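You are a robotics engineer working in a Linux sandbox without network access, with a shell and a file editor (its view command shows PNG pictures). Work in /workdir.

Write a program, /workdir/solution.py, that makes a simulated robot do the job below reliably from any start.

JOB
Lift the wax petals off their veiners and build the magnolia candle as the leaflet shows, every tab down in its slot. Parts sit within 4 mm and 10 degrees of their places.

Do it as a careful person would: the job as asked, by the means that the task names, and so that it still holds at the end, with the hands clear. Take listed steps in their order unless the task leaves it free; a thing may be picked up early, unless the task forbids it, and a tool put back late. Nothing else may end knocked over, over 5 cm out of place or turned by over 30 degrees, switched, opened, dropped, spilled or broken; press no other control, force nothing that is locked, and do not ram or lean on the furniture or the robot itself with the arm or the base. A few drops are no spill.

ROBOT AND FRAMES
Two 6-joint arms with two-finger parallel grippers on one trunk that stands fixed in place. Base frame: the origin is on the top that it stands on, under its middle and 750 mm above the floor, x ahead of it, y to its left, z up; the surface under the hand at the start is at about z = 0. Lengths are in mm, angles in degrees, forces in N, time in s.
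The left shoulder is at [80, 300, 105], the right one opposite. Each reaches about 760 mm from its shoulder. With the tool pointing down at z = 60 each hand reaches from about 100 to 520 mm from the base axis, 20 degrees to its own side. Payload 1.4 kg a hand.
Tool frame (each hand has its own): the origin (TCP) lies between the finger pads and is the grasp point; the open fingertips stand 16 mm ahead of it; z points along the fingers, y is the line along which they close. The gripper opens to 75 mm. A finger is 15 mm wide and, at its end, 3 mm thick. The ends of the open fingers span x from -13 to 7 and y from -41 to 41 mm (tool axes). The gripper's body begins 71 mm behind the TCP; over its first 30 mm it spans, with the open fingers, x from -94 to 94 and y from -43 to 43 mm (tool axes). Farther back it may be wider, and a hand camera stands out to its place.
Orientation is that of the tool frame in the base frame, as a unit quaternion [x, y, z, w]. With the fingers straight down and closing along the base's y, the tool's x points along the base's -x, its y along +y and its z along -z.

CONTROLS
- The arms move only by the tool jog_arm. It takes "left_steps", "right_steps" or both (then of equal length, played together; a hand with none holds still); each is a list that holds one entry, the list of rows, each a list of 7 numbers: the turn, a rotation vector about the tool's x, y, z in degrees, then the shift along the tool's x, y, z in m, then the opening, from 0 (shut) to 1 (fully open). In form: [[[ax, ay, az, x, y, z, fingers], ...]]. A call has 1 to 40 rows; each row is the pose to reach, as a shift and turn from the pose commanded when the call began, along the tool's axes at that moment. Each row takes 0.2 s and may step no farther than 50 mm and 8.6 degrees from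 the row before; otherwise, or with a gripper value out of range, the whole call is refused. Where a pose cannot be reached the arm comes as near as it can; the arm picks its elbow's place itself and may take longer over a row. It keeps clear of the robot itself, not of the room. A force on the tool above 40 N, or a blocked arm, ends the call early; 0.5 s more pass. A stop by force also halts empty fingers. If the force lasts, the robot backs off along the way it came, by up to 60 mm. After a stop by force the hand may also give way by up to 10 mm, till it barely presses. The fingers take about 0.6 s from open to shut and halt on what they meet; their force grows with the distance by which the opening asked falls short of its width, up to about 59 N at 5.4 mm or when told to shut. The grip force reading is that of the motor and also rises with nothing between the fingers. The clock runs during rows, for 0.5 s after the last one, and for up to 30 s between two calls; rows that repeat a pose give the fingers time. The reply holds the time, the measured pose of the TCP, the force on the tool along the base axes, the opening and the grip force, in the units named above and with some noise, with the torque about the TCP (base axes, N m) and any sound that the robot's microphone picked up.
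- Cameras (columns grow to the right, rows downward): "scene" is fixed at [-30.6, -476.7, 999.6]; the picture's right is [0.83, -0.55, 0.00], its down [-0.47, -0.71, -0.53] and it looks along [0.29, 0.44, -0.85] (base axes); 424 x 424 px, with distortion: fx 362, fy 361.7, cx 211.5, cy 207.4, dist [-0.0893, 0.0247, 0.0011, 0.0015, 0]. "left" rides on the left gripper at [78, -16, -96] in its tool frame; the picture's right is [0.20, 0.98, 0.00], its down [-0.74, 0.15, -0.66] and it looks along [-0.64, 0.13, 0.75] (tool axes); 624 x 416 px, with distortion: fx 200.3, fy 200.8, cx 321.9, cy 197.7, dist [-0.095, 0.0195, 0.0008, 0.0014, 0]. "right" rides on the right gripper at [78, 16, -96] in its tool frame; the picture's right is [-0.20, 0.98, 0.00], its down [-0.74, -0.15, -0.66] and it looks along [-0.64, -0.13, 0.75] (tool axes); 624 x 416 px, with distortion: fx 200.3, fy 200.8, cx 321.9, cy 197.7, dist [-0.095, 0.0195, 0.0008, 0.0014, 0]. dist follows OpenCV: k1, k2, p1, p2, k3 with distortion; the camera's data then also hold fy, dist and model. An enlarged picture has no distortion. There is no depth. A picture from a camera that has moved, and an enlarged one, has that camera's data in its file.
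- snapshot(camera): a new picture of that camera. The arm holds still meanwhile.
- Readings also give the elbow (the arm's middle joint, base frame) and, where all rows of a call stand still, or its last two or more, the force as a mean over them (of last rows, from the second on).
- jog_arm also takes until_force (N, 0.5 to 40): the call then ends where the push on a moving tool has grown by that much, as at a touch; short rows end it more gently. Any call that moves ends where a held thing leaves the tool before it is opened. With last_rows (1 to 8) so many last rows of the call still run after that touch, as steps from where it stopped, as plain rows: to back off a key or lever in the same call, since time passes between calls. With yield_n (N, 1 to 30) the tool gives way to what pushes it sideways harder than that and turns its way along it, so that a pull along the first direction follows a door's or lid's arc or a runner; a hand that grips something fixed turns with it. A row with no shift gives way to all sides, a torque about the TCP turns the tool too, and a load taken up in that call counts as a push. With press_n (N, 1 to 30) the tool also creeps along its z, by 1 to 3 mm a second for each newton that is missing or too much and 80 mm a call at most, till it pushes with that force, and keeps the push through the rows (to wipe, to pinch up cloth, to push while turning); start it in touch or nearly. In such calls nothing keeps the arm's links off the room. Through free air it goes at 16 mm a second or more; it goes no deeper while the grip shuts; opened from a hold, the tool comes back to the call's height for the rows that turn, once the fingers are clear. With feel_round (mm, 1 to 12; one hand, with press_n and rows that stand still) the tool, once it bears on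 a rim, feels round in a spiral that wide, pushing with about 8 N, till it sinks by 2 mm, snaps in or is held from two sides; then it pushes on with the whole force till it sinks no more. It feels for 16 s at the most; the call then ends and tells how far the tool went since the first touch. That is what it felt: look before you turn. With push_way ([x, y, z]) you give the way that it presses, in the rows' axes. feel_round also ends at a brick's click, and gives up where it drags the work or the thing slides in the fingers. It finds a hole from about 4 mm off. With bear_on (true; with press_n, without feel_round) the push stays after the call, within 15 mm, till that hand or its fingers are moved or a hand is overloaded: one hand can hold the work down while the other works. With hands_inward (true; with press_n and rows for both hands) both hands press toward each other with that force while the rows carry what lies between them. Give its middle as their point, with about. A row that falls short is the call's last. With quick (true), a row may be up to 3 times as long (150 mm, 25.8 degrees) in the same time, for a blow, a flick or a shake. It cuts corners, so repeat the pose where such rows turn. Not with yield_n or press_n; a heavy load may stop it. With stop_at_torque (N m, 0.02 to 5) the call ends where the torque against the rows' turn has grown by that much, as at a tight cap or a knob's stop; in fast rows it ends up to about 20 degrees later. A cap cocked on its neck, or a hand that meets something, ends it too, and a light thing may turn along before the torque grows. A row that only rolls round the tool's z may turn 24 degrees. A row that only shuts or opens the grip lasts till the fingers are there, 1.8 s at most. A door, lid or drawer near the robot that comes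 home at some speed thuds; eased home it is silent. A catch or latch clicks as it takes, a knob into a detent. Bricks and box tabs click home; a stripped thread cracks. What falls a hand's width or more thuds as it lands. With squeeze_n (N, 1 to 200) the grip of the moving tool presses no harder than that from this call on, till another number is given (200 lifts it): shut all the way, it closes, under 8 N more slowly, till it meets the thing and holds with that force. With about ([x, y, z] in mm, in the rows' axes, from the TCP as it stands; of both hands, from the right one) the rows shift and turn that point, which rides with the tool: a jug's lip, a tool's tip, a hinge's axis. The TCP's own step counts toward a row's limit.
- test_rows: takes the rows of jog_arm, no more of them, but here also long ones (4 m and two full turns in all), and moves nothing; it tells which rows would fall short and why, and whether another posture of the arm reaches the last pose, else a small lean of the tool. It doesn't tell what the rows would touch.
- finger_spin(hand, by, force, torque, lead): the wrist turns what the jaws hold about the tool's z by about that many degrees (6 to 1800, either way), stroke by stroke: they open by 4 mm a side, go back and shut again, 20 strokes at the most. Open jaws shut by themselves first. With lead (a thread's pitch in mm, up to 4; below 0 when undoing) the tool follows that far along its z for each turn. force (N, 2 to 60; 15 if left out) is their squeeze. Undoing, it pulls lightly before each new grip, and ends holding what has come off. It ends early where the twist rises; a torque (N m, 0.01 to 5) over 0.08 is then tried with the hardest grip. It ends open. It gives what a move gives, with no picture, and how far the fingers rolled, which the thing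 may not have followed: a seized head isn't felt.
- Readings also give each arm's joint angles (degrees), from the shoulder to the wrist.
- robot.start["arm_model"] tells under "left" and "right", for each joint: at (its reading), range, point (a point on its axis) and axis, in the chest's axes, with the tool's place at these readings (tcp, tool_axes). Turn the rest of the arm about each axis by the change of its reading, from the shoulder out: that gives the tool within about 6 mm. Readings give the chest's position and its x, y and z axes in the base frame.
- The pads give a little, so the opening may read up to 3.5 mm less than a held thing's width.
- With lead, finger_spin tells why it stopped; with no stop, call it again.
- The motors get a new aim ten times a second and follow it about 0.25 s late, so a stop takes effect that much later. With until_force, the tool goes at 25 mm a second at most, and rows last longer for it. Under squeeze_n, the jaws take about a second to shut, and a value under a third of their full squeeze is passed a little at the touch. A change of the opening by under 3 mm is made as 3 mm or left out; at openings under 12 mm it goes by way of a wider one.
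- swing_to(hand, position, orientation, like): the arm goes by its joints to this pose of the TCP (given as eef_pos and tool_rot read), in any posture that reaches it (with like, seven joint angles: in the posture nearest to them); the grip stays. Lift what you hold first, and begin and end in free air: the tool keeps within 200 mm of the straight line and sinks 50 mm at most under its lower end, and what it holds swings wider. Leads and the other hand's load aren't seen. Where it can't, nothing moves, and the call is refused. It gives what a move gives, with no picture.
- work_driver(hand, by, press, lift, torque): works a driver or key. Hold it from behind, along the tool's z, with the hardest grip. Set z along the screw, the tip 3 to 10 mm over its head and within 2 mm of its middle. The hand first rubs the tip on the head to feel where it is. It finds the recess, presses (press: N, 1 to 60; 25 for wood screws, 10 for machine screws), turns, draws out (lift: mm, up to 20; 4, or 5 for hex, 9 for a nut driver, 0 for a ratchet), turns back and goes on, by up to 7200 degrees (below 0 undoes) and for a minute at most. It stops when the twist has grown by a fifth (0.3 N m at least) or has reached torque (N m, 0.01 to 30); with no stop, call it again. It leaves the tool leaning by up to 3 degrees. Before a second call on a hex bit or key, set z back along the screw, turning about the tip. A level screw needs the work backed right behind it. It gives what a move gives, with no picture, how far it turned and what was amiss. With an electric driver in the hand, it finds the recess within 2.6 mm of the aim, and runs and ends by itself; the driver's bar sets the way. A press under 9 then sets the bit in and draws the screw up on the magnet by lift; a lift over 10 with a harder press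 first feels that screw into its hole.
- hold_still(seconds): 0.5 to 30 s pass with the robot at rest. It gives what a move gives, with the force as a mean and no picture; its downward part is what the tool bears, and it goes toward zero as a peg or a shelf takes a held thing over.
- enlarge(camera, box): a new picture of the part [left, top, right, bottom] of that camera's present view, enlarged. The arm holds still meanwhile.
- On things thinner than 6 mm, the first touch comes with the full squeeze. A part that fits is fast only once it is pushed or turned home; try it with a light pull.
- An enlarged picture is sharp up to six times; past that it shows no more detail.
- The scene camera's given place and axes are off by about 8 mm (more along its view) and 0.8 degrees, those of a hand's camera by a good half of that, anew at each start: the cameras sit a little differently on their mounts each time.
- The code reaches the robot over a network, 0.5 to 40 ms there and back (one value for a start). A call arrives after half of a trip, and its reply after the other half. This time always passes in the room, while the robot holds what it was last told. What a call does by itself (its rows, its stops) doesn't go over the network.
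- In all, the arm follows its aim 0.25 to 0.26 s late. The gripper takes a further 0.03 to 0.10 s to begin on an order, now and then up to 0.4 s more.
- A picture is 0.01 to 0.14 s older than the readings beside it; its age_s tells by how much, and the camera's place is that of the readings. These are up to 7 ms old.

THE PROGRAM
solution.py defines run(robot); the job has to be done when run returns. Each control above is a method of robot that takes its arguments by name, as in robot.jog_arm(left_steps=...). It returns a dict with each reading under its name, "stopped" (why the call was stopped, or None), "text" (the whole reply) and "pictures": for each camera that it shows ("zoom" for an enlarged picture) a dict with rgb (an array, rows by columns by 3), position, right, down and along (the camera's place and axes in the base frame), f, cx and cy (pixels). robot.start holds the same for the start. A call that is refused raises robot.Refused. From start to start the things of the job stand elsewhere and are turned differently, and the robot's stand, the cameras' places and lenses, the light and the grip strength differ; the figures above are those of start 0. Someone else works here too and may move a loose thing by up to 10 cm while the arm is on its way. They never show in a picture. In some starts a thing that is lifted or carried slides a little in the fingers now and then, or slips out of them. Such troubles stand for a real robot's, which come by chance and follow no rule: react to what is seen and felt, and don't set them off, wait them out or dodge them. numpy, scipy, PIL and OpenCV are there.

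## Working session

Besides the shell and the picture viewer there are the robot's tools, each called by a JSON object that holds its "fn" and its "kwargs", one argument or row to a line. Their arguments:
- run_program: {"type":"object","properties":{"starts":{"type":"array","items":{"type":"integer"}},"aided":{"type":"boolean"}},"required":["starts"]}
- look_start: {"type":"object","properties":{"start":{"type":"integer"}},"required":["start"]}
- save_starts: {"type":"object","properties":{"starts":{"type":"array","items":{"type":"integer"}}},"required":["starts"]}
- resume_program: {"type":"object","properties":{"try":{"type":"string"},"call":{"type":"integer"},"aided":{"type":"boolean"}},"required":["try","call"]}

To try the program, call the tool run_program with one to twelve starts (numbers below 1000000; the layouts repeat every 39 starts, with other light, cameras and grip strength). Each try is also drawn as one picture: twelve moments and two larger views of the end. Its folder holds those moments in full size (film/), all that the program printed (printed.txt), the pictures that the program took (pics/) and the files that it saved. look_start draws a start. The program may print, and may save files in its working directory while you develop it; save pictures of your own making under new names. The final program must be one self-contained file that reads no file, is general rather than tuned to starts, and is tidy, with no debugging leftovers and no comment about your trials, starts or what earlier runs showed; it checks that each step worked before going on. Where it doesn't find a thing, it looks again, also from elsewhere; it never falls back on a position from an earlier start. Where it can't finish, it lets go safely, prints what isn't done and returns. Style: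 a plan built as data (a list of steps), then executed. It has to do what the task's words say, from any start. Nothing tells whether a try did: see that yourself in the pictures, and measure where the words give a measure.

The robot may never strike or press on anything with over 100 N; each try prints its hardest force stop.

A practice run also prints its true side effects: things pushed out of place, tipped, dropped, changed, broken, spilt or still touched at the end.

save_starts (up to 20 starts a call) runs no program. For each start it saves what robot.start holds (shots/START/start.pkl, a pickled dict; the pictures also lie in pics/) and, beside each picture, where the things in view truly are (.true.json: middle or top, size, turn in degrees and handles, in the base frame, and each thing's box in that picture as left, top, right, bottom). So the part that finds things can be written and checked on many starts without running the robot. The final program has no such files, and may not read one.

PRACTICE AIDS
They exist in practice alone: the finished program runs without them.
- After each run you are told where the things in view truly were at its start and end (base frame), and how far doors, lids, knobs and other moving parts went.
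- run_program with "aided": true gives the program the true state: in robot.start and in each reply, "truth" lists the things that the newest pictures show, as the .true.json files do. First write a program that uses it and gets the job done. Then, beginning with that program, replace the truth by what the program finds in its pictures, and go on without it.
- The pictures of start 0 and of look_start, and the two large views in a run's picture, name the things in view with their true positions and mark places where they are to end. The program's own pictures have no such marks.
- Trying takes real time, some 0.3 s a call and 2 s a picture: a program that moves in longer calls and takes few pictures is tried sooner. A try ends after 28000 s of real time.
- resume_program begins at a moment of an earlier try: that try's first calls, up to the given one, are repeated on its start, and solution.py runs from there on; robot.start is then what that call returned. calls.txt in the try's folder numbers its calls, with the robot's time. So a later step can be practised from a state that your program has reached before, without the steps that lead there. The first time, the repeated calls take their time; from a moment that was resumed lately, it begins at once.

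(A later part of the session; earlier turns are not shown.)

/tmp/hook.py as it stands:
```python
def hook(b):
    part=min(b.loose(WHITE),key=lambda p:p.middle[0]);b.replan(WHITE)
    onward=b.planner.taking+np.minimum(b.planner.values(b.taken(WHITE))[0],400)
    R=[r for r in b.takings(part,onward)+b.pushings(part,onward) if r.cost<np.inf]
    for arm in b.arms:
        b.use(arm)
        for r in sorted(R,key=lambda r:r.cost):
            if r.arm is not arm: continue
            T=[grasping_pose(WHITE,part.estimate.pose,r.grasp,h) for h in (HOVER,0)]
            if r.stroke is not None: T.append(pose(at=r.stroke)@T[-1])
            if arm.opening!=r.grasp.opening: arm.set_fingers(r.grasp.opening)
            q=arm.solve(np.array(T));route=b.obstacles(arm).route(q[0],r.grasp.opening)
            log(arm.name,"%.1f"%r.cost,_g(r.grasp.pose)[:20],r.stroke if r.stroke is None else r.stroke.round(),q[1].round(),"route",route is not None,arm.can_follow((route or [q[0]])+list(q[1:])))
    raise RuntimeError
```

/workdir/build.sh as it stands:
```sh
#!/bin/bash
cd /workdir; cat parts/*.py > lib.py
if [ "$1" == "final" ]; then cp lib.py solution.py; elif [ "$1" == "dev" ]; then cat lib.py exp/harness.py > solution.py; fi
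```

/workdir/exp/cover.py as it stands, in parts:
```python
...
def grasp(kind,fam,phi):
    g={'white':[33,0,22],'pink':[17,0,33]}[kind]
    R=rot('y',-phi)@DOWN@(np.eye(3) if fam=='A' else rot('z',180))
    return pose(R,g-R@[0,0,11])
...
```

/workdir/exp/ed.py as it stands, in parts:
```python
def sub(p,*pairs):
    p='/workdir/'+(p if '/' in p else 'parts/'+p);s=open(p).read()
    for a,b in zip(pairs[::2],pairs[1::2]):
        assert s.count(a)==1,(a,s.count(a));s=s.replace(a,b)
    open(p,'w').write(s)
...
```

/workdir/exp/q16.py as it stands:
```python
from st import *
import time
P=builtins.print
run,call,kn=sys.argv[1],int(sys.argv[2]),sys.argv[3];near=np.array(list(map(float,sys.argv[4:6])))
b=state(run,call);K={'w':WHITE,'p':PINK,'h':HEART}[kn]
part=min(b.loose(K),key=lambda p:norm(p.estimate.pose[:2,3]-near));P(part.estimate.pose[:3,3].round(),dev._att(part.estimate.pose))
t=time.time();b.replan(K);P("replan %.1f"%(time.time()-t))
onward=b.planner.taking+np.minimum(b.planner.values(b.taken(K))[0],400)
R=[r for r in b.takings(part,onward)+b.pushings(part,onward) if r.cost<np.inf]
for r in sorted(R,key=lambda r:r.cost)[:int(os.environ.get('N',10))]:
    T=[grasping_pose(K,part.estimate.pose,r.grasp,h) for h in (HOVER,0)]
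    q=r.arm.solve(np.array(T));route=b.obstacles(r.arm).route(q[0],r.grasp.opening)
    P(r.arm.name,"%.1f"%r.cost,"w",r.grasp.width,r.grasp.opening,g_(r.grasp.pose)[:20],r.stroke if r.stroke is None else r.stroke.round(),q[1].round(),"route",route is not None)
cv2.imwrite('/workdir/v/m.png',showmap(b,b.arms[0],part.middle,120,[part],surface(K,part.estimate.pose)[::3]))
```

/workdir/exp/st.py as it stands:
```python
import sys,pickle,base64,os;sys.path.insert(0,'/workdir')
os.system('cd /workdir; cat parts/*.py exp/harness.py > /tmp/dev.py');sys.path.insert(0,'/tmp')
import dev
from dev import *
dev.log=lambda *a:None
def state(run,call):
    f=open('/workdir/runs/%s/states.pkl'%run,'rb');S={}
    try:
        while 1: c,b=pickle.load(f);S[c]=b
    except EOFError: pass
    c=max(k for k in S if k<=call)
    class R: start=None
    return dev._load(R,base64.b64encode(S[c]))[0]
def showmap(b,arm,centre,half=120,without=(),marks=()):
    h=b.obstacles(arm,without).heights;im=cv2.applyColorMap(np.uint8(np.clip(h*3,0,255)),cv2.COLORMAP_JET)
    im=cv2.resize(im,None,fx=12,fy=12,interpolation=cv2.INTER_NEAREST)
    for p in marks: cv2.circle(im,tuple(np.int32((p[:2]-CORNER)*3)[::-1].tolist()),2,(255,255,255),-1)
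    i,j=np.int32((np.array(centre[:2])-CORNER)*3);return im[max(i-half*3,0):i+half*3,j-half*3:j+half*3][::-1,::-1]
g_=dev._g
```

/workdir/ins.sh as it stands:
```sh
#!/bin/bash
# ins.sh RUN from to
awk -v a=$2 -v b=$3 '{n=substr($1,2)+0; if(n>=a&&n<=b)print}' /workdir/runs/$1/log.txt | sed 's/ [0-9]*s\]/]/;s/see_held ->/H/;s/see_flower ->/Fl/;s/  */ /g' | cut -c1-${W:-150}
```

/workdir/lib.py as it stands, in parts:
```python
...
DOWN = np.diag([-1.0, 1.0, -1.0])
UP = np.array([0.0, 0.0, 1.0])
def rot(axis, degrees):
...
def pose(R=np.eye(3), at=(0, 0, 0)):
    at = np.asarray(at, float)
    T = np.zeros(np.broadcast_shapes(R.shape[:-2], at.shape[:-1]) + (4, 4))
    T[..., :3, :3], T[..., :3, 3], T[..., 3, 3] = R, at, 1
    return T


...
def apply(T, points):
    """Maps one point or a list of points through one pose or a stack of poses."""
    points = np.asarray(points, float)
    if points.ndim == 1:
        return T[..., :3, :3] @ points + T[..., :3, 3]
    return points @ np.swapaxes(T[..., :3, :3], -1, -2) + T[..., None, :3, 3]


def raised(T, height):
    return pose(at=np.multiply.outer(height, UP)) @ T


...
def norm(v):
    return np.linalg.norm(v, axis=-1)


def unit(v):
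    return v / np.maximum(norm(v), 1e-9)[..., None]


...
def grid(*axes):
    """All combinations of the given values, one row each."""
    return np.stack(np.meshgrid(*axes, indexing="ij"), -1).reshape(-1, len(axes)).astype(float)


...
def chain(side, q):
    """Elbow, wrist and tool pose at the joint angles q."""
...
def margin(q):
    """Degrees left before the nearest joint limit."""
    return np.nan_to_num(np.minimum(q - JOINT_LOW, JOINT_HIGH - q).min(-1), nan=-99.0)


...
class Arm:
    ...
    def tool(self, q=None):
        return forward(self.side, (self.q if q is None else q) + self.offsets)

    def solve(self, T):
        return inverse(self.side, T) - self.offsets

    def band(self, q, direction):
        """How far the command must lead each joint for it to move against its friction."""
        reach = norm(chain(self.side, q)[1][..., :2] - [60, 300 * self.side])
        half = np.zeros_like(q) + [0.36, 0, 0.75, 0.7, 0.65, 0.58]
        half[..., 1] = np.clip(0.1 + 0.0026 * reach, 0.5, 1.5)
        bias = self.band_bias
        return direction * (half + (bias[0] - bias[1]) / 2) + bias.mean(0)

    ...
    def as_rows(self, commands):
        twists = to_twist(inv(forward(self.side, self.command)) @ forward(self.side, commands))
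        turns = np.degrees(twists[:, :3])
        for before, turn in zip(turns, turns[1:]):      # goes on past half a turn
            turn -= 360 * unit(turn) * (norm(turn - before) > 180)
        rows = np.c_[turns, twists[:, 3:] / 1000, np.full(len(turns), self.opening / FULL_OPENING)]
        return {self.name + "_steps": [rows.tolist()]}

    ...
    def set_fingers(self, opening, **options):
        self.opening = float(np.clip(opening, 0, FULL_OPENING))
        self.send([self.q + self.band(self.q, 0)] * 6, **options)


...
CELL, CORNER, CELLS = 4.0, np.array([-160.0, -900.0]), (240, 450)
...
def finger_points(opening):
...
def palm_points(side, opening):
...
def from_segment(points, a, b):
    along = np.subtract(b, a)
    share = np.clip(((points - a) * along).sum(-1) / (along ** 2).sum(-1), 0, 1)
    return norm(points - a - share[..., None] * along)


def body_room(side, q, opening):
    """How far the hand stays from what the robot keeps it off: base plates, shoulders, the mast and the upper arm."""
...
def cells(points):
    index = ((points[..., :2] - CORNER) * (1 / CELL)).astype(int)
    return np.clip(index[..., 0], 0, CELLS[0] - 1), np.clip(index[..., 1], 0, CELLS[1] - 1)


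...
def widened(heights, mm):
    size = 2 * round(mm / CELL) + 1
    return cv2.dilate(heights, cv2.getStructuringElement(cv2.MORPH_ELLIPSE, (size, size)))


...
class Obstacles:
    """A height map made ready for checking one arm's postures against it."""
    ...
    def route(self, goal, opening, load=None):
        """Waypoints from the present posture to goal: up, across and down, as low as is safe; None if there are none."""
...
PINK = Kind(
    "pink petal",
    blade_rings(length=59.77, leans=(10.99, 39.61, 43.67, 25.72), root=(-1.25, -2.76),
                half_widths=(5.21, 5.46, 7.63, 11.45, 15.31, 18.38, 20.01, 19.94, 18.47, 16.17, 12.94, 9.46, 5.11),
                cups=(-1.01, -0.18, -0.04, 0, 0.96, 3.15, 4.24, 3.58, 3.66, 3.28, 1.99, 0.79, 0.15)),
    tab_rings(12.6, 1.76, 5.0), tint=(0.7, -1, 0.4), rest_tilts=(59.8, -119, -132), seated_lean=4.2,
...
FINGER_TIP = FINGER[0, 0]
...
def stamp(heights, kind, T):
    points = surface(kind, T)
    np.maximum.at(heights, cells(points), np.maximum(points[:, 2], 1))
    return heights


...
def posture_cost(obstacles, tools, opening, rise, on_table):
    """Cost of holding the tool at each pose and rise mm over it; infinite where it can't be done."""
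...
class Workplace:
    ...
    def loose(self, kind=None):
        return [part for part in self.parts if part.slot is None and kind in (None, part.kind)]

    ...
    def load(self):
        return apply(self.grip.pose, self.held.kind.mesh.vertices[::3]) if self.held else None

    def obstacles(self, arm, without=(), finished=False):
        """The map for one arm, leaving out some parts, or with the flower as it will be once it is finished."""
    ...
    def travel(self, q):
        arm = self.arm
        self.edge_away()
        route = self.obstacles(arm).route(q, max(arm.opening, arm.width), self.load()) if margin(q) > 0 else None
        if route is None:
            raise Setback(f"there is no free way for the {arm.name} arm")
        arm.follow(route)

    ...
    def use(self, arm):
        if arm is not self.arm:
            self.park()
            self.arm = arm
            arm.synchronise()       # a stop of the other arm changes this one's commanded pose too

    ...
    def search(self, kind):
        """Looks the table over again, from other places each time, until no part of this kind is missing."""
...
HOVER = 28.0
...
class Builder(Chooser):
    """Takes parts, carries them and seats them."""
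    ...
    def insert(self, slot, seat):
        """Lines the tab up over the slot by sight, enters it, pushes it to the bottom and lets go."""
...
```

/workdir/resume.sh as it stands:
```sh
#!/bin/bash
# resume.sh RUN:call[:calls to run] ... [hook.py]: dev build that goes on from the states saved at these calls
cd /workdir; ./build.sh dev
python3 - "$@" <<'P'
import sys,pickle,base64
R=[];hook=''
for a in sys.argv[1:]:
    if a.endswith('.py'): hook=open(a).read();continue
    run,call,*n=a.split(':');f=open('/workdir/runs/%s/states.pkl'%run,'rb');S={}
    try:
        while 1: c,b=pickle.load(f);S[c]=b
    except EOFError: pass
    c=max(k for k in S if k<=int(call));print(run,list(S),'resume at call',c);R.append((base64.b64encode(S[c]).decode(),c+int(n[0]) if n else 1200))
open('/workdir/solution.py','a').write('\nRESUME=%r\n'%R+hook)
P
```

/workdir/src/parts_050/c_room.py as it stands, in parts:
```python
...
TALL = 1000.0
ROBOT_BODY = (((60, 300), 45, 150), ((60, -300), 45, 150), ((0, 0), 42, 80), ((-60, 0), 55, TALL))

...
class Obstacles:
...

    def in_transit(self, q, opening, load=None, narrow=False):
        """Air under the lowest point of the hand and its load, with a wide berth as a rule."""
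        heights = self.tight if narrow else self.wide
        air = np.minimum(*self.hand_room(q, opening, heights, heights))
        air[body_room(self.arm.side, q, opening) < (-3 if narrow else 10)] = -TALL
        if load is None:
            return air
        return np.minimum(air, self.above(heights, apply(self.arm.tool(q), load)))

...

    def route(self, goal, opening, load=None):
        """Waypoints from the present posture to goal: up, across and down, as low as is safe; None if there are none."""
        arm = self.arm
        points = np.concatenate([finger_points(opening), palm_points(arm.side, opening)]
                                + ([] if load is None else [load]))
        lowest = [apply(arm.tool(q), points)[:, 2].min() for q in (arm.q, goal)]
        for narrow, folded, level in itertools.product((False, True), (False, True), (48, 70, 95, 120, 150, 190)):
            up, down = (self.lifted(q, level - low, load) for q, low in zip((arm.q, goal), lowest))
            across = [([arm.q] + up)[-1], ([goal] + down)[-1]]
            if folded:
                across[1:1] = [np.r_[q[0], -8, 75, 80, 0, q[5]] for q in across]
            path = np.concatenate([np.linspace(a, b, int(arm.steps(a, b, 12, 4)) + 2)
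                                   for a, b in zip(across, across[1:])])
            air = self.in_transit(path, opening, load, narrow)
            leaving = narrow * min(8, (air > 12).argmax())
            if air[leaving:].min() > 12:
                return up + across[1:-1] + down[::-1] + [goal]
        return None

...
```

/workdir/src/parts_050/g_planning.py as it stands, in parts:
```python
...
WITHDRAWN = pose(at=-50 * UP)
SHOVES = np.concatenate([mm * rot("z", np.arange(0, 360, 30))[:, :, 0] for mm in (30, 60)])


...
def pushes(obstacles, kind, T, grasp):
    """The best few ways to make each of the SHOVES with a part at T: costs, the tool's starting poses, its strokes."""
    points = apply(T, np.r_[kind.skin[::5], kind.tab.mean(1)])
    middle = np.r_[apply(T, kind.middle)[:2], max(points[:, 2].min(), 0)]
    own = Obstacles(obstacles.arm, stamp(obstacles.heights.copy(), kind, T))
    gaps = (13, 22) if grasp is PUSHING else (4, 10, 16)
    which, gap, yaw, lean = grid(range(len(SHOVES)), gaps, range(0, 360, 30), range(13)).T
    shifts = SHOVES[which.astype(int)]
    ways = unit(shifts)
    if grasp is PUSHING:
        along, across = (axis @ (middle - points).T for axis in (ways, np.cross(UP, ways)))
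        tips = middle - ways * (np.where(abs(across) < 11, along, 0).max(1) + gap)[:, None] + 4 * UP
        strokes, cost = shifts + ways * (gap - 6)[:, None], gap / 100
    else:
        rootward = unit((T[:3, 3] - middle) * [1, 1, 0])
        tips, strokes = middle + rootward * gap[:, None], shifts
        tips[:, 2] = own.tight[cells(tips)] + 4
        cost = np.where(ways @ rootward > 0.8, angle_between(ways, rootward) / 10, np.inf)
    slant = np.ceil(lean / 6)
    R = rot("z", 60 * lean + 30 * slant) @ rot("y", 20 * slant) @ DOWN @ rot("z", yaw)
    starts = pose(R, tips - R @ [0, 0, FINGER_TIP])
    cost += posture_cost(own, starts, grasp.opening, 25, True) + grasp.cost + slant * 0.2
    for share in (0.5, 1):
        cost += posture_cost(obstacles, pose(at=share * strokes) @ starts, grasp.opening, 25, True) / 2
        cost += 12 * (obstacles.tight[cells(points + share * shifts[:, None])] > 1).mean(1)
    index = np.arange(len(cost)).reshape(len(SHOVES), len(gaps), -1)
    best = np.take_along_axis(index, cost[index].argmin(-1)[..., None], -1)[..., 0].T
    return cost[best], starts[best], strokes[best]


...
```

```bash
cd /workdir; W=250 ./ins.sh 054_start64 523 620 | cut -c1-230 | sed 's/right hand would fall short: //; s/another posture.*//; s/the arm would meet the robot.s body/BODY/'
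```

```text
[527] inspect -> right pink petal True 0.86 [ 98.75 -376.94 11.19] yaw 85 tilt 59.9 roll 2.6 low 3.17 true [116.0, -353.0, 2.0] yaw 85.0 tilt 59
[529] TEXT row 19, 20, 21, 22, 23, 24, 25, 26, 27, 28, 29, 30, 31, 32, 33, 34, 35, 36, 37, 38, 39, 40 (row 19: BODY; short by 11.0 mm and 6.0 degrees; 
[529] CAND 0 4 cost 2.66 slant 30.00 z [-0.5 0. -0.87] x [-0.43 0.87 0.25] tip [ 111.51 -358.18 13.7 ] room [10.5 10.95 6.72] False
[530] TEXT row 21, 22, 23, 24, 25, 26, 27, 28, 29, 30, 31, 32, 33, 34, 35, 36, 37, 38, 39, 40 (row 21: BODY; short by 9.0 mm and 7.0 degrees; another p
[530] CAND 0 4 cost 2.84 slant 30.00 z [-0.5 0. -0.87] x [-0.22 0.97 0.13] tip [ 111.48 -358.84 14.11] room [10.21 10.66 6.34] False
[531] TEXT row 22, 23, 24, 25, 26, 27, 28, 29, 30, 31, 32, 33, 34, 35, 36, 37, 38, 39, 40 (row 22: BODY; short by 6.0 mm and 6.0 degrees; another postu
[531] CAND 0 4 cost 3.15 slant 45.00 z [-0.61 -0.35 -0.71] x [-0.32 0.93 -0.18] tip [ 111.4 -354. 12.45] room [9.94 8.51 7.68] False
[532] TEXT row 24, 25, 26, 27, 28, 29, 30, 31, 32, 33, 34, 35, 36, 37, 38, 39, 40 (row 24: BODY; short by 8.0 mm and 7.0 degrees; 
[532] CAND 0 4 cost 3.20 slant 30.00 z [-0.5 0. -0.87] x [0. 1. 0.] tip [ 111.44 -359.42 14.58] room [ 9.59 10.03 5.63] False
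[533] TEXT row 17, 18, 19, 20, 21, 22, 23, 24, 25, 26, 27, 28, 29, 30, 31, 32, 33, 34, 35, 36, 37, 38, 39, 40 (row 17: BODY; short by 3.0 mm and 3.0 de
[533] CAND 0 4 cost 3.87 slant 45.00 z [-0.61 -0.35 -0.71] x [-0.13 0.93 -0.35] tip [ 111.63 -354.19 12.95] room [7.89 6.68 7.53] False
[534] TEXT row 26, 27, 28, 29, 30, 31, 32, 33, 34, 35, 36, 37, 38, 39, 40 (row 26: BODY; short by 3.0 mm and 1.0 degrees; 
[534] CAND 0 12 cost 2.85 slant 45.00 z [-0.61 -0.35 -0.71] x [-0.32 0.93 -0.18] tip [ 110.81 -362.5 13.69] room [10.04 10.55 7. ] False
[535] TEXT row 35, 36, 37, 38, 39, 40 (row 35: BODY; short by 13.0 mm and 0.0 degrees; 
[535] CAND 0 12 cost 3.01 slant 30.00 z [-0.5 0. -0.87] x [-0.43 0.87 0.25] tip [ 110.75 -366.57 14.88] room [ 9.76 10.2 5.95] False
[536] TEXT row 35, 36, 37, 38, 39, 40 (row 35: BODY; short by 11.0 mm and 0.0 degrees; 
[536] CAND 0 12 cost 3.20 slant 30.00 z [-0.5 0. -0.87] x [-0.22 0.97 0.13] tip [ 110.71 -367.23 15.29] room [9.45 9.88 5.56] False
[537] TEXT row 29, 30, 31, 32, 33, 34, 35, 36, 37, 38, 39, 40 (row 29: BODY; short by 10.0 mm and 0.0 degrees; 
[537] CAND 0 12 cost 3.41 slant 30.00 z [-0.5 0. -0.87] x [0. 1. 0.] tip [ 110.65 -367.82 15.76] room [8.82 9.24 5.39] False
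[538] TEXT row 20, 21, 22, 23, 24, 25, 30, 31, 32, 33, 34, 35, 36, 37, 38, 39, 40 (row 20: BODY; short by 4.0 mm and 6.0 degrees; 
[538] CAND 0 12 cost 3.68 slant 30.00 z [-0.5 0. -0.87] x [ 0.22 0.97 -0.13] tip [ 110.59 -368.28 16.28] room [7.8 8.22 5.48] False
[539] TEXT row 19, 20, 21, 22, 23, 24, 25, 26, 27, 28, 29, 30, 31, 32, 33, 34, 35, 36, 37, 38, 39, 40 (row 19: BODY; short by 9.0 mm and 5.0 degrees; a
[539] CAND 4 4 cost 1.18 slant 30.00 z [-0.5 0. -0.87] x [-0.43 0.87 0.25] tip [ 115.55 -358.38 13.6 ] room [14.54 14.99 10.79] False
[540] TEXT row 21, 22, 23, 24, 25, 26, 27, 28, 29, 30, 31, 32, 33, 34, 35, 36, 37, 38, 39, 40 (row 21: BODY; short by 9.0 mm and 7.0 degrees; another p
[540] CAND 4 4 cost 1.30 slant 30.00 z [-0.5 0. -0.87] x [-0.22 0.97 0.13] tip [ 115.53 -359.03 14. ] room [14.26 14.7 10.42] False
[541] TEXT row 20, 21, 22, 23, 29, 30, 31, 32, 33, 34, 35, 36, 37, 38, 39, 40 (row 20: BODY; short by 4.0 mm and 5.0 degrees; 
[541] CAND 4 4 cost 1.54 slant 30.00 z [-0.5 0. -0.87] x [0. 1. 0.] tip [ 115.5 -359.6 14.47] room [13.65 14.09 9.72] False
[542] TEXT row 24, 25, 26, 27, 28, 29, 30, 31, 32, 33, 34, 35, 36, 37, 38, 39, 40 (row 24: BODY; short by 4.0 mm and 4.0 degrees; 
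[542] CAND 4 4 cost 1.58 slant 45.00 z [-0.61 -0.35 -0.71] x [-0.32 0.93 -0.18] tip [ 115.39 -354.28 12.35] room [13.48 12.39 11.69] False
[543] TEXT row 18, 19, 20, 21, 22, 23, 24, 25, 26, 27, 28, 29, 30, 31, 32, 33, 34, 35 (row 18: BODY; short by 4.0 mm and 5.0 degrees; 
[543] CAND 4 4 cost 2.12 slant 45.00 z [-0.61 -0.35 -0.71] x [-0.13 0.93 -0.35] tip [ 115.62 -354.46 12.84] room [11.61 10.64 11.54] False
[544] TEXT row 26, 27, 28, 29, 30, 31, 32, 33, 34, 35, 36, 37, 38, 39, 40 (row 26: BODY; short by 7.0 mm and 2.0 degrees; 
[544] CAND 4 12 cost 1.36 slant 45.00 z [-0.61 -0.35 -0.71] x [-0.32 0.93 -0.18] tip [ 114.81 -362.77 13.32] room [14.04 14.55 11.01] False
[545] TEXT row 33, 34, 35, 36, 37, 38 (row 33: BODY; short by 11.0 mm and 2.0 degrees; 
[545] CAND 4 12 cost 1.40 slant 30.00 z [-0.5 0. -0.87] x [-0.43 0.87 0.25] tip [ 114.8 -366.77 14.51] room [13.8 14.24 10.02] False
[546] TEXT row 33, 34, 35, 36, 37, 38, 39, 40 (row 33: BODY; short by 10.0 mm and 2.0 degrees; 
[546] CAND 4 12 cost 1.53 slant 30.00 z [-0.5 0. -0.87] x [-0.22 0.97 0.13] tip [ 114.76 -367.42 14.91] room [13.51 13.94 9.64] False
[547] TEXT row 22, 23, 24, 25, 26, 27, 28, 29, 30, 31, 32, 33, 34, 35, 36, 37, 38, 39, 40 (row 22: BODY; short by 4.0 mm and 4.0 degrees; another postu
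[547] CAND 4 12 cost 1.79 slant 30.00 z [-0.5 0. -0.87] x [0. 1. 0.] tip [ 114.72 -367.99 15.38] room [12.89 13.31 8.93] False
[548] TEXT row 24, 25, 26, 27, 28, 29, 30, 31, 32, 33, 34, 35, 36, 37, 38, 39, 40 (row 24: BODY; short by 5.0 mm and 6.0 degrees; 
[548] CAND 4 12 cost 1.99 slant 45.00 z [-0.61 -0.35 -0.71] x [-0.13 0.93 -0.35] tip [ 115.03 -362.99 13.83] room [12.8 11.51 10.86] False
[549] TEXT row 33, 34, 35, 36, 37 (row 33: BODY; short by 7.0 mm and 1.0 degrees; 
[549] CAND 8 4 cost 0.36 slant 30.00 z [-0.5 0. -0.87] x [-0.43 0.87 0.25] tip [ 119.57 -358.58 13.73] room [18.56 19.02 14.84] False
[550] TEXT row 27, 28, 29, 30, 31, 32, 33, 34, 35, 36, 37, 38, 39, 40 (row 27: BODY; short by 13.0 mm and 0.0 degrees; 
[550] CAND 8 4 cost 0.42 slant 30.00 z [-0.5 0. -0.87] x [-0.22 0.97 0.13] tip [ 119.57 -359.22 14.13] room [18.3 18.74 14.49] False
[551] TEXT row 24, 25, 26, 27, 28, 29, 30, 31, 32, 33, 34 (row 24: BODY; short by 6.0 mm and 6.0 degrees; 
[551] CAND 8 4 cost 0.58 slant 30.00 z [-0.5 0. -0.87] x [0. 1. 0.] tip [ 119.56 -359.77 14.6 ] room [17.7 17.56 13.8 ] False
[552] TEXT row 27, 28, 29, 31 (row 27: BODY; short by 5.0 mm and 0.0 degrees; 
[552] CAND 8 4 cost 0.64 slant 45.00 z [-0.61 -0.35 -0.71] x [-0.32 0.93 -0.18] tip [ 119.38 -354.56 12.48] room [17.05 16.26 15.69] False
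[553] TEXT row 25, 26, 27, 28, 29, 30, 31, 32, 33, 34 (row 25: BODY; short by 5.0 mm and 6.0 degrees; 
[553] CAND 8 4 cost 1.00 slant 30.00 z [-0.5 0. -0.87] x [ 0.22 0.97 -0.13] tip [ 119.55 -360.2 15.1 ] room [16.73 14.8 12.75] False
[554] TEXT row 33, 34, 35, 36, 37 (row 33: BODY; short by 6.0 mm and 1.0 degrees; 
[554] CAND 8 12 cost 0.45 slant 30.00 z [-0.5 0. -0.87] x [-0.43 0.87 0.25] tip [ 118.83 -366.97 14.39] room [17.84 18.28 14.08] False
[555] TEXT row 27, 28, 29, 30, 31, 32, 33, 34, 35, 36, 37, 38, 39, 40 (row 27: BODY; short by 12.0 mm and 0.0 degrees; 
[555] CAND 8 12 cost 0.53 slant 30.00 z [-0.5 0. -0.87] x [-0.22 0.97 0.13] tip [ 118.81 -367.61 14.79] room [17.56 17.99 13.71] False
[556] TEXT row 26, 27, 28, 29, 30, 31, 32, 33, 34, 35, 36, 37, 38, 39, 40 (row 26: BODY; short by 7.0 mm and 3.0 degrees; 
[556] CAND 8 12 cost 0.53 slant 45.00 z [-0.61 -0.35 -0.71] x [-0.32 0.93 -0.18] tip [ 118.8 -363.04 13.2 ] room [18.04 18.48 15.02] False
[557] TEXT row 24, 25, 26, 27, 28, 29, 30, 31, 32, 33, 34 (row 24: BODY; short by 7.0 mm and 7.0 degrees; 
[557] CAND 8 12 cost 0.68 slant 30.00 z [-0.5 0. -0.87] x [0. 1. 0.] tip [ 118.78 -368.17 15.25] room [16.95 17.37 13.02] False
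[558] TEXT row 25, 26, 27, 28, 29, 30, 31, 32, 33, 34, 35, 36, 37, 38, 39, 40 (row 25: BODY; short by 3.0 mm and 4.0 degrees; 
[558] CAND 8 12 cost 0.90 slant 45.00 z [-0.61 -0.35 -0.71] x [-0.13 0.93 -0.35] tip [ 119.02 -363.25 13.7 ] room [16.46 15.42 14.87] False
[561] inspect -> right pink petal True 0.90 [ 98.41 -376.91 11.74] yaw 86 tilt 60.1 roll 2.2 low 3.72 true [116.0, -353.0, 2.0] yaw 85.0 tilt 59
[561] Traceback (most recent call last):
[561] END cpu 2 pics 2
```

```bash
cd /workdir; cat > exp/hook_side.py <<'EOF'

import re
def _side(s,kind):
    s.use([a for a in s.arms if a.name=="right"][0]);arm=s.arm;arm.offsets=np.zeros(6)
    s.travel(np.array([0,10,95,75,0,0.]));rng=np.random.default_rng(1);out=[]
    for opening,count in ((2,260),(48,130),(75,60)):
      arm.set_fingers(opening);n=0
      while n<count:
        a=rng.uniform(-100,110);way=rot("z",a)[:,0]
        tip=np.array([60,-300,0])+way*rng.uniform(30,150)+UP*rng.choice([4,4,15,35,70])
        if rng.random()<.15: way=rot("z",rng.uniform(-60,10))[:,0];tip=way*rng.uniform(20,100)+UP*rng.choice([4,4,15,35,70])
        R=rot("z",rng.uniform(0,360))@rot("y",rng.uniform(0,50))@DOWN@rot("z",rng.uniform(0,360))
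        T=pose(R,tip-R@[0,0,FINGER_TIP]);Ts=pose(at=np.outer(np.linspace(132,0,34),way))@T
        q=arm.solve(Ts)
        if margin(q).min()<4: continue
        room=body_room(arm.side,q,opening)
        if room[0]<50 or room[-1]>5: continue
        up=arm.solve(raised(Ts[0],60))
        if margin(up)<4: continue
        path=np.r_[np.linspace(arm.q,up,7)[1:],q]
        text=arm.robot.r.test_rows(**arm.as_rows(path))["text"];n+=1
        out.append((opening,q,text))
    pickle.dump(out,open("guard.pkl","wb"))
    raise RuntimeError
Builder.take_stock=_side
EOF
./resume.sh 050_start64:523 exp/hook_side.py | tail -1
```

```text
050_start64 [116, 146, 149, 153, 218, 246, 276, 288, 311, 328, 347, 373, 385, 408, 464, 489, 523, 543, 578, 597, 629, 648, 679, 710, 749, 784, 812] resume at call 523
```

{"fn": "resume_program", "kwargs": {
  "try": "050_start64",
  "call": 523,
  "aided": true
}}

```text
start 64: the program ran to its end; ended at 919 s after 455 calls; force stops 0; side effects: none; picture: runs/055_start64/film.png
truly, at the start (base frame, mm): large white petal middle [219.0, 108.0, 2.0], turned -133.0 degrees; large white petal middle [267.0, 254.0, 8.0], turned 130.0 degrees; large white petal middle [376.0, 419.0, 2.0], turned 157.0 degrees; large white petal middle [354.0, 121.0, 2.0], turned -171.0 degrees; large white petal middle [490.0, 319.0, 2.0], turned 154.0 degrees; small pink petal middle [317.0, -128.0, 2.0], turned -3.0 degrees; small pink petal middle [435.0, -72.0, 2.0], turned 2.0 degrees; small pink petal middle [116.0, -353.0, 2.0], turned 85.0 degrees; small pink petal middle [443.0, -231.0, 2.0], turned -34.0 degrees; small pink petal middle [363.0, -458.0, 2.0], turned 163.0 degrees; yellow candle heart middle [230.0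, -466.0, 26.0], turned 47.0 degrees; large casting veiner middle [349.0, 280.0, 19.0], turned 0.0 degrees; peg block middle [345.0, -375.0, 8.0], turned -90.0 degrees; small casting veiner middle [217.0, -345.0, 22.0], turned 0.0 degrees; large casting veiner middle [322.0, 164.0, 19.0], turned -4.0 degrees; large casting veiner middle [224.0, 335.0, 19.0], turned 0.0 degrees
truly, at the end (base frame, mm): large white petal middle [334.0, 32.0, 39.0], turned 36.0 degrees; large white petal middle [335.0, -41.0, 39.0], turned -36.0 degrees; large white petal middle [266.0, 53.0, 39.0], turned 108.0 degrees; large white petal middle [266.0, -63.0, 39.0], turned -108.0 degrees; large white petal middle [223.0, -5.0, 39.0], turned 180.0 degrees; small pink petal middle [317.0, -128.0, 2.0], turned -3.0 degrees; small pink petal middle [321.0, -5.0, 52.0], turned 0.0 degrees; small pink petal middle [116.0, -353.0, 2.0], turned 85.0 degrees; small pink petal middle [443.0, -231.0, 2.0], turned -34.0 degrees; small pink petal middle [363.0, -458.0, 2.0], turned 163.0 degrees; yellow candle heart middle [285.0, -5.0, 50.0], turned 7.0 degrees; small casting veiner middle [342.0, -290.0, 22.0], turned 0.0 degrees; peg block middle [345.0, -375.0, 8.0], turned -90.0 degrees; small casting veiner middle [342.0, -205.0, 22.0], turned 0.0 degrees; small casting veiner middle [217.0, -260.0, 22.0], turned 0.0 degrees; small casting veiner middle [217.0, -345.0, 22.0], turned 0.0 degrees
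ution.py", line 2404, in _resumed
    _run(robot)
    ~~~~^^^^^^^
  File "solution.py", line 2255, in run
    if carry_out(builder, step):
       ~~~~~~~~~^^^^^^^^^^^^^^^
  File "solution.py", line 2393, in carry_out
    _S.step=step.name;return _co(b,step)
                             ~~~^^^^^^^^
  File "solution.py", line 2245, in carry_out
    step.action(builder, *step.arguments)
    ~~~~~~~~~~~^^^^^^^^^^^^^^^^^^^^^^^^^^
  File "solution.py", line 2159, in seat
    self.take_stock(kind)
    ~~~~~~~~~~~~~~~^^^^^^
  File "solution.py", line 2436, in _side
    raise RuntimeError
RuntimeError
```

```bash
cd /workdir/exp; cat > q22.py <<'EOF'
from st import *
import re,collections
P=builtins.print
D=pickle.load(open('/workdir/runs/055_start64/guard.pkl','rb'))
def prim(side,q,opening):
    elbow,_,T=chain(side,q)
    local=np.r_[finger_points(opening)[:16:3], palm_points(side, opening)]
    points=apply(T,local)
    shoulder=[60,300*side,105]+rot("z",q[:,:1])@[20,0,0]
    mirrored=np.where([0,1,0],abs(points),points)
    return local,np.array([(abs(mirrored - [60, 300, 0]) - [38, 111, 60]).max(-1),
                         from_segment(mirrored, (60, 300, 0), (60, 300, 105)) - 56,
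                         from_segment(points, (5, 0, 0), (5, 0, 67)) - 37,
                         from_segment(points, (5, 0, 67), (-154, 0, 500)) - 22,
                         from_segment(points, shoulder, elbow[:, None]) - 40])
S=[];why=collections.Counter()
for op,q,text in D:
    m=re.search(r"\(row (\d+): ([^;]*)",text)
    if not m: why["free"]+=1;S.append((op,q,34));continue
    why[m.group(2)+(" early" if int(m.group(1))<=8 else "")]+=1
    if "meet" in m.group(2) and int(m.group(1))>8: S.append((op,q,int(m.group(1))-7))
P(why);pickle.dump(S,open('/tmp/guard.pkl','wb'))
G=collections.defaultdict(list)
for op,q,k in S:
    if k==34: G["free"].append(body_room(-1,q,op).min());continue
    local,d=prim(-1,q[k-1:k],op);d=d[:,0];i,j=np.unravel_index(d.argmin(),d.shape)
    x,y,z=local[j];G[i,"tip" if z>0 else "cam" if x>15 else "back" if x<-55 and z>-80 else "rest"].append(d.min())
for k,v in sorted(G.items(),key=str): P(k,len(v),np.percentile(v,[0,10,50,90,100]).round())
EOF
python3 q22.py
```

```text
Counter({"the arm would meet the robot's body": 414, 'free': 36})
free 36 [-5. -3.  1.  4.  5.]
(np.int64(0), 'back') 21 [-7. -4.  1.  7. 11.]
(np.int64(0), 'cam') 8 [-4. -3. -0.  5.  5.]
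(np.int64(0), 'rest') 32 [-9. -7.  1.  5. 11.]
(np.int64(0), 'tip') 25 [-11.  -9.  -2.   3.   4.]
(np.int64(1), 'cam') 33 [-3. -0.  4.  8. 12.]
(np.int64(1), 'rest') 53 [-10.  -2.   5.  12.  15.]
(np.int64(1), 'tip') 4 [-7. -6. -1.  4.  6.]
(np.int64(2), 'back') 17 [-9. -8. -4.  5.  7.]
(np.int64(2), 'rest') 19 [-4. -4.  2.  6. 21.]
(np.int64(2), 'tip') 6 [-6. -4. 11. 14. 14.]
(np.int64(3), 'back') 3 [ 2.  4. 15. 38. 43.]
(np.int64(3), 'cam') 16 [-6. -3.  0.  3.  3.]
(np.int64(3), 'rest') 2 [ 5.  5.  7. 10. 10.]
(np.int64(4), 'back') 2 [ 6.  7.  8. 10. 10.]
(np.int64(4), 'cam') 101 [-11.  -2.   3.   7.  14.]
(np.int64(4), 'rest') 72 [-2. -1.  4. 10. 14.]
```

```bash
cd /workdir/exp; cat > q23.py <<'EOF'
from st import *
P=builtins.print
s=state("050_start64",523);K=PINK
part=min(s.loose(K),key=lambda p:norm(p.estimate.pose[:2,3]-[98,-377]))
arm=s.arm=[a for a in s.arms if a.name=="right"][0];arm.q=np.array([-20,10,95,75,0,0.])
T=part.estimate.pose;side=-unit(T[:3,1]*[1,1,0]);root=unit((T[:3,3]-part.middle)*[1,1,0])
own=Obstacles(arm,stamp(s.obstacles(arm,[part]).heights,PINK,T));ok=[]
yaw,lean=grid(range(0,360,15),range(19)).T;slant=np.ceil(lean/6)
R=rot("z",60*lean+30*slant)@rot("y",15*slant)@DOWN@rot("z",yaw)
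for off,gap in itertools.product((0,8),(4,12)):
    tip=part.middle+root*gap+side*off;tip[2]=widened(stamp(np.zeros(CELLS,np.float32),PINK,T),4)[cells(tip)]+4
    tools=pose(R,tip-R@[0,0,FINGER_TIP]);stroke=root*45
    c=posture_cost(own,tools,2,25,True)+posture_cost(own,pose(at=stroke)@tools,2,25,True)
    for k in np.argsort(c)[:3]:
        ts=[raised(tools[k],HOVER),tools[k],pose(at=stroke)@tools[k]];q=arm.solve(np.array(ts))
        r=np.array(s.obstacles(arm).route(q[0],2)+list(q[1:]))
        P(off,gap,body_room(-1,r,2).round(),"led",body_room(-1,r[1:]+arm.band(r[1:],np.sign(np.diff(r,axis=0))),2).round(),arm.tool(r)[:,2,3].round())
EOF
python3 q23.py
```

```text
0 4 [10. 10. 10.  6.] led [11.  9. 10.] [64. 59. 31. 31.]
0 4 [10. 10. 10.  6.] led [11.  9. 10.] [64. 59. 31. 31.]
0 4 [10. 10.  8.  7.] led [ 8.  7. 16.] [62. 56. 28. 28.]
0 12 [ 9. 10. 10.  6.] led [ 8.  8. 15.] [62. 57. 29. 29.]
0 12 [11.  9.  9. 10.  5.] led [ 9.  7.  9. 10.] [86. 73. 59. 31. 31.]
0 12 [11.  9.  9.  9.  5.] led [ 9.  7.  8. 11.] [86. 73. 59. 31. 31.]
8 4 [18. 18. 19. 14.] led [17. 17. 18.] [64. 59. 31. 31.]
8 4 [18. 18. 18. 14.] led [18. 17. 18.] [64. 59. 31. 31.]
8 4 [17. 17. 17. 13.] led [15. 16. 17.] [63. 59. 31. 31.]
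8 12 [17. 17. 18. 13.] led [16. 17. 18.] [64. 59. 31. 31.]
8 12 [17. 18. 18. 14.] led [17. 16. 21.] [62. 57. 29. 29.]
8 12 [17. 17. 17. 13.] led [18. 16. 17.] [64. 59. 31. 31.]
```

```bash
cd /workdir; cat > /tmp/e1.py <<'EOF'
import sys
sys.path.insert(0,'/workdir/exp')
from ed import *
sub('g_planning.py','''SHOVES = np.concatenate([mm * rot("z", np.arange(0, 360, 30))[:, :, 0] for mm in (30, 60)])
''','')
sub('c_room.py','''ROBOT_BODY =''','''SHOVES = np.concatenate([mm * rot("z", np.arange(0, 360, 30))[:, :, 0] for mm in (30, 60)])
ROBOT_BODY =''',
'''    def in_transit(self, q, opening, load=None, narrow=False):''','''    def in_transit(self, q, opening, load=None, narrow=False, off_body=12):''',
'''< (-3 if narrow else 10)] = -TALL''','''< off_body] = -TALL''',
'''    def route(self, goal, opening, load=None):''','''    def stepped_out(self, q, opening):
        """The posture itself or, close to the robot's body, one with the hand shifted well clear of it."""
        arm = self.arm
        options = arm.solve(pose(at=SHOVES) @ arm.tool(q))
        options = np.r_[[q], options[margin(options) > 2]]
        return options[body_room(arm.side, options, opening).clip(max=35).argmax()]

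    def route(self, goal, opening, load=None):''',
'''            across = [([arm.q] + up)[-1], ([goal] + down)[-1]]
            if folded:
                across[1:1] = [np.r_[q[0], -8, 75, 80, 0, q[5]] for q in across]
''','''            ends = np.array([([arm.q] + up)[-1], ([goal] + down)[-1]])
            across = [ends[0], *(self.stepped_out(q, opening) for q in ends), ends[1]]
            if folded:
                across[2:2] = [np.r_[q[0], -8, 75, 80, 0, q[5]] for q in across[1:3]]
''',
'''            air = self.in_transit(path, opening, load, narrow)
''','''            off_body = np.clip(body_room(arm.side, ends, opening).min() - 2, -3 if narrow else 12, 12)
            air = self.in_transit(path, opening, load, narrow, off_body)
''')
sub('g_planning.py','''    for share in (0.5, 1):
        cost += posture_cost(obstacles, pose(at=share * strokes) @ starts, grasp.opening, 25, True) / 2
        cost += 12 * (obstacles.tight[cells(points + share * shifts[:, None])] > 1).mean(1)
''','''    for share in (0.5, 1):
        cost += posture_cost(obstacles, pose(at=share * strokes) @ starts, grasp.opening, 25, True) / 2
        overlap = (obstacles.tight[cells(points + share * shifts[:, None])] > 1).mean(1)
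        cost += np.where(overlap < 0.2 + (obstacles.tight[cells(points)] > 1).mean(), 12 * overlap, np.inf)
''')
EOF
python3 /tmp/e1.py; cd exp; python3 q23.py;  N=40 python3 q16.py 050_start64 523 p 98 -377 | awk 'NR<3 || NR%3==0'; cd ..; ./resume.sh 050_start64:523:330 | tail -1
```

```text
0 4 [60. 38. 10. 10. 10.  6.] led [33.  9. 11.  9. 10.] [117.  64.  64.  59.  31.  31.]
0 4 [60. 40. 10. 10. 10.  6.] led [34.  9. 11.  9. 10.] [117.  64.  64.  59.  31.  31.]
0 4 [60. 36. 10. 10.  8.  7.] led [32.  9.  8.  7. 16.] [117.  62.  62.  56.  28.  28.]
0 12 [60. 38.  9. 10. 10.  6.] led [34.  9.  8.  8. 15.] [117.  62.  62.  57.  29.  29.]
0 12 [60. 39. 18. 16.  9.  9. 10.  5.] led [34. 13. 13.  9.  7.  9. 10.] [117. 112. 112.  94.  77.  59.  31.  31.]
0 12 [60. 39.  9.  9.  9.  5.] led [34.  8.  7.  8. 11.] [117.  64.  64.  59.  31.  31.]
8 4 [60. 45. 18. 18. 19. 14.] led [40. 17. 17. 17. 18.] [117.  64.  64.  59.  31.  31.]
8 4 [60. 47. 18. 18. 18. 14.] led [41. 17. 18. 17. 18.] [117.  64.  64.  59.  31.  31.]
8 4 [60. 45. 17. 17. 17. 13.] led [40. 16. 15. 16. 17.] [117.  63.  63.  59.  31.  31.]
8 12 [60. 48. 17. 17. 18. 13.] led [42. 16. 16. 17. 18.] [117.  64.  64.  59.  31.  31.]
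8 12 [60. 60. 43. 17. 18. 18. 14.] led [60. 38. 13. 17. 16. 21.] [135. 135.  76.  76.  57.  29.  29.]
8 12 [60. 47. 17. 17. 17. 13.] led [42. 16. 18. 16. 17.] [117.  64.  64.  59.  31.  31.]
[  98. -377.   11.] yaw 85 tilt 59.9 roll 1.1
replan 5.0
right 20.2 w 0 2 B phi 56 side 39 at  [ -0. -60.   0.] [-28.   6. 137.  70. -17.  38.] route True
right 20.5 w 0 2 B phi 56 side 39 at  [ 30. -52.   0.] [-28.   6. 137.  70. -17.  38.] route True
right 21.9 w 0 2 B phi 56 side 39 at  [ -0. -30.   0.] [-28.   6. 137.  70. -17.  38.] route True
right 22.8 w 0 2 B phi 56 side 39 at  [ 15. -26.   0.] [-28.   6. 137.  70. -17.  38.] route True
right 28.6 w 0 14 A phi 94 side 21 at  [-23. -40.   0.] [-27.  -4. 142.  75.  21. -93.] route True
050_start64 [116, 146, 149, 153, 218, 246, 276, 288, 311, 328, 347, 373, 385, 408, 464, 489, 523, 543, 578, 597, 629, 648, 679, 710, 749, 784, 812] resume at call 523
```

{"fn": "resume_program", "kwargs": {
  "try": "050_start64",
  "call": 523,
  "aided": true
}}

```text
start 64: the program ran to its end; ended at 1474 s after 330 calls; force stops 0; side effects: none; picture: runs/056_start64/film.png
truly, at the start (base frame, mm): large white petal middle [219.0, 108.0, 2.0], turned -133.0 degrees; large white petal middle [267.0, 254.0, 8.0], turned 130.0 degrees; large white petal middle [376.0, 419.0, 2.0], turned 157.0 degrees; large white petal middle [354.0, 121.0, 2.0], turned -171.0 degrees; large white petal middle [490.0, 319.0, 2.0], turned 154.0 degrees; small pink petal middle [317.0, -128.0, 2.0], turned -3.0 degrees; small pink petal middle [435.0, -72.0, 2.0], turned 2.0 degrees; small pink petal middle [116.0, -353.0, 2.0], turned 85.0 degrees; small pink petal middle [443.0, -231.0, 2.0], turned -34.0 degrees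; small pink petal middle [363.0, -458.0, 2.0], turned 163.0 degrees; yellow candle heart middle [230.0, -466.0, 26.0], turned 47.0 degrees; large casting veiner middle [349.0, 280.0, 19.0], turned 0.0 degrees; peg block middle [345.0, -375.0, 8.0], turned -90.0 degrees; small casting veiner middle [217.0, -345.0, 22.0], turned 0.0 degrees; large casting veiner middle [322.0, 164.0, 19.0], turned -4.0 degrees; large casting veiner middle [224.0, 335.0, 19.0], turned 0.0 degrees
truly, at the end (base frame, mm): large white petal middle [334.0, 32.0, 39.0], turned 36.0 degrees; large white petal middle [335.0, -41.0, 39.0], turned -36.0 degrees; large white petal middle [266.0, 53.0, 39.0], turned 108.0 degrees; large white petal middle [266.0, -63.0, 39.0], turned -108.0 degrees; large white petal middle [223.0, -5.0, 39.0], turned 180.0 degrees; small pink petal middle [256.0, 16.0, 52.0], turned 144.0 degrees; small pink petal middle [321.0, -5.0, 52.0], turned 0.0 degrees; small pink petal middle [113.0, -358.0, 2.0], turned 76.0 degrees; small pink petal middle [296.0, 29.0, 52.0], turned 72.0 degrees; small pink petal middle [296.0, -39.0, 52.0], turned -72.0 degrees; yellow candle heart middle [285.0, -5.0, 50.0], turned 7.0 degrees; small casting veiner middle [217.0, -345.0, 22.0], turned 0.0 degrees; small casting veiner middle [217.0, -260.0, 22.0], turned 0.0 degrees; peg block middle [345.0, -375.0, 8.0], turned -90.0 degrees; small casting veiner middle [342.0, -290.0, 22.0], turned 0.0 degrees; large casting veiner middle [224.0, 335.0, 19.0], turned 0.0 degrees
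seat pink petal 2 of 5: the pink petal isn't where it was
seat pink petal 4 of 5: the pink petal can't be made out between the fingers
seat pink petal 5 of 5: something is in the right hand's way
seat pink petal 5 of 5: no pink petal can be taken
 line 1539, in view
    return self.travel(q)
           ~~~~~~~~~~~^^^
  File "solution.py", line 1493, in travel
    arm.follow(route)
    ~~~~~~~~~~^^^^^^^
  File "solution.py", line 267, in follow
    self.send(commands + commands[-1:] * rest, **options)
    ~~~~~~~~~^^^^^^^^^^^^^^^^^^^^^^^^^^^^^^^^^^^^^^^^^^^^
  File "solution.py", line 243, in send
    reply = self.robot.jog_arm(**self.as_rows(chunk), **options)
  File "solution.py", line 2290, in call
    if _S.calls>LIMIT: raise RuntimeError('call limit')
                       ^^^^^^^^^^^^^^^^^^^^^^^^^^^^^^^^
RuntimeError: call limit
```

```bash
cd /workdir; W=250 ./ins.sh 056_start64 660 900 | cut -c1-200 | sed 's/right hand would fall short: //; s/another posture.*//; s/the arm would meet the robot.s body/BODY/' | grep -v "Fl \|see_held\|check_seated\|settle" | tail -60
```

```text
[735] measure -> 0.86 [404.73 252.39 5.12] yaw 29 tilt 59.9 roll 0.0 low -2.71
[739] close_on [ -3. 33. 86. 55. 3. -28.] A phi 64 side 1 at [25.69 0.35 33.19] F [ 0.8 -0.3 -0.1]
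[742] H 0.90 w 38.10 A phi 59 side -2 at [27.66 -0.32 33.85] F [ 0.8 0. -2.4]
[742] set_down [130. 164.28 7.86] yaw -90 tilt 59.8 roll 0.0
[747] take_stock pink petal cpu 69 pics 52
[751] inspect -> left pink petal True 0.84 [129.4 164.24 9.09] yaw -90 tilt 60.0 roll -0.2 low 1.21 true [142.0, 143.0, 2.0] yaw -90.0 tilt 59
[753] choose -> pink petal None [129.4 164.24 9.09] left A phi 60 side 0 at [ -4.32 24.29 -14.99] PUSH [-23. -39.84 0. ] cost 5.9 left 2.6
[758] measure -> 0.87 [130.58 164.11 7.93] yaw -90 tilt 60.0 roll -0.1 low 0.08
[760] measure -> 0.78 [131.21 164.22 7.05] yaw -90 tilt 59.8 roll -0.3 low -0.83
[768] take_stock pink petal cpu 79 pics 56
[771] inspect -> left pink petal True 0.84 [115.79 145.01 9.35] yaw -89 tilt 59.0 roll -0.5 low 1.33 true [128.0, 125.0, 2.0] yaw -90.0 tilt 59
[773] choose -> pink petal None [115.79 145.01 9.35] left A phi 34 side 0 at [24.83 0. 32.2 ] cost 3.2 left 2.6
[776] measure -> 0.86 [115.14 146.52 8.89] yaw -89 tilt 59.7 roll -0.6 low 0.97
[778] measure -> 0.95 [115.91 146.86 9.16] yaw -90 tilt 59.8 roll -0.7 low 1.24
[779] close_on [-80. 25. 109. 69. 4. 12.] A phi 34 side -0 at [23.46 0.21 32. ] F [0. 0.1 1.7]
[782] H 0.93 w 38.10 A phi 34 side -0 at [24.38 -0.07 33.07] F [-0.5 0.2 -2.2]
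[782] insert 4 pink petal left A phi 34 side -0 at [24.38 -0.07 33.07]
[785] H 0.82 w 38.10 A phi 35 side -0 at [23.94 -0.01 33.37] foot [-0.62 -1.44 55.22] yaw -0 tilt 1.0 roll -0.0 F [ 3.1 -3.1 2. ]
[787] H 0.77 w 38.10 A phi 34 side -0 at [23.56 -0.07 33.49] foot [ 0.35 -0.7 17.22] yaw -0 tilt 0.2 roll -0.2 F [ 1.9 -3. 1.5]
[789] H 0.85 w 38.10 A phi 34 side -0 at [23.27 -0.18 33.57] foot [1.19 0.4 6.15] yaw -0 tilt -0.2 roll -0.0 F [ 0.8 -0.6 1.2]
[791] H 0.90 w 38.10 A phi 35 side 0 at [23.2 -0.17 33.57] foot [ 0.35 0.24 -3.83] yaw -0 tilt 1.3 roll -0.5 F [-1.4 0.6 0.4]
[791] enter -> True 0
[793] H 0.89 w 38.10 A phi 34 side -0 at [23.05 -0.16 33.6 ] foot [ 0.77 0.13 -11.96] yaw 0 tilt 0.0 roll 0.3 F [ 1.6 -2.1 1. ]
[796] take_stock pink petal cpu 85 pics 66
[801] TEXT row 29, 30, 31, 32, 33, 34, 35, 36, 37, 38, 39, 40 (row 29: BODY; short by 13.0 mm and 0.0 degrees; 
[802] TEXT row 30, 31, 32, 33, 34, 35, 36, 37, 38, 39, 40 (row 30: BODY; short by 13.0 mm and 0.0 degrees; 
[803] TEXT row 29, 30, 31, 32, 33, 34, 35, 36, 37, 38, 39, 40 (row 29: BODY; short by 12.0 mm and 0.0 degrees; 
[804] TEXT row 29, 30, 31, 32, 33, 34, 35, 36, 37, 38, 39, 40 (row 29: BODY; short by 14.0 mm and 0.0 degrees; 
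[805] TEXT row 29, 30, 31, 32, 33, 34, 35, 36, 37, 38, 39, 40 (row 29: BODY; short by 13.0 mm and 0.0 degrees; 
[806] TEXT row 30, 31, 32, 33, 34, 35, 36, 37, 38, 39, 40 (row 30: BODY; short by 14.0 mm and 0.0 degrees; 
[807] TEXT row 31, 32, 33, 34, 35, 36, 37, 38, 39, 40 (row 31: BODY; short by 15.0 mm and 0.0 degrees; 
[808] TEXT row 31, 32, 33, 34, 35, 36, 37, 38, 39, 40 (row 31: BODY; short by 14.0 mm and 0.0 degrees; 
[809] TEXT row 32, 33, 34, 35, 36, 37, 38, 39, 40 (row 32: BODY; short by 15.0 mm and 0.0 degrees; 
[810] TEXT row 31, 32, 33, 34, 35, 36, 37, 38, 39, 40 (row 31: BODY; short by 15.0 mm and 0.0 degrees; 
[811] TEXT row 31, 32, 33, 34, 35, 36, 37, 38, 39, 40 (row 31: BODY; short by 15.0 mm and 1.0 degrees; 
[812] TEXT row 32, 33, 34, 35, 36, 37, 38, 39, 40 (row 32: BODY; short by 16.0 mm and 0.0 degrees; 
[814] TEXT row 30 (row 30: BODY; short by 11.0 mm and 0.0 degrees; 
[815] choose -> pink petal None [ 98.2 -376.76 11.44] right A phi 94 side 21 at [ 34.74 -17.6 53.02] PUSH [-18.5 -32.04 0. ] cost 26.9 left 1.3
[819] measure -> 0.89 [ 99.95 -377.52 10.31] yaw 86 tilt 60.2 roll 1.3 low 2.23
[821] measure -> 0.86 [ 100.92 -376.9 9.53] yaw 86 tilt 60.1 roll 1.3 low 1.59
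[825] PRINT seat pink petal 5 of 5: something is in the right hand's way
[825] back_off 13.90
[827] take_stock pink petal cpu 93 pics 68
[827] review 10
[829] STOPPED jog_arm stopped in row 2 (right hand): the arm was blocked (arm near the robot's body); the commanded pose is now the measured one
[831] TEXT row 17, 18, 19, 20, 21, 22, 23, 24, 25, 26, 27, 28, 29, 30, 31, 32, 33, 34, 35, 36, 37, 38, 39, 40 (row 17: BODY; short by 7.0 mm
[833] EDGE [ 52.88 -30.09 10.14]
[842] inspect -> right pink petal True 0.62 [ 91.76 -381.6 11.65] yaw 77 tilt 59.8 roll 2.3 low 3.63 true [113.0, -358.0, 2.0] yaw 76.0 tilt 59
[844] TEXT row 32, 33, 34, 35, 36, 37, 38, 39, 40 (row 32: BODY; short by 12.0 mm and 0.0 degrees; 
[845] TEXT row 32, 33, 34, 35, 36, 37, 38, 39, 40 (row 32: BODY; short by 12.0 mm and 0.0 degrees; 
[846] TEXT row 34, 35, 36, 37, 38, 39, 40 (row 34: BODY; short by 12.0 mm and 0.0 degrees; 
[847] TEXT row 30, 31, 32, 33, 34, 35, 36, 37, 38, 39, 40 (row 30: BODY; short by 13.0 mm and 0.0 degrees; 
[848] TEXT row 30, 31, 32, 33, 34, 35, 36, 37, 38, 39, 40 (row 30: BODY; short by 13.0 mm and 0.0 degrees; 
[849] TEXT row 32, 33, 34, 35, 36, 37, 38, 39, 40 (row 32: BODY; short by 12.0 mm and 0.0 degrees; 
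[849] PRINT seat pink petal 5 of 5: no pink petal can be taken
[849] back_off 48.00
[850] take_stock pink petal cpu 102 pics 71
[850] review 10
[854] Traceback (most recent call last):
[854] END cpu 102 pics 72
```

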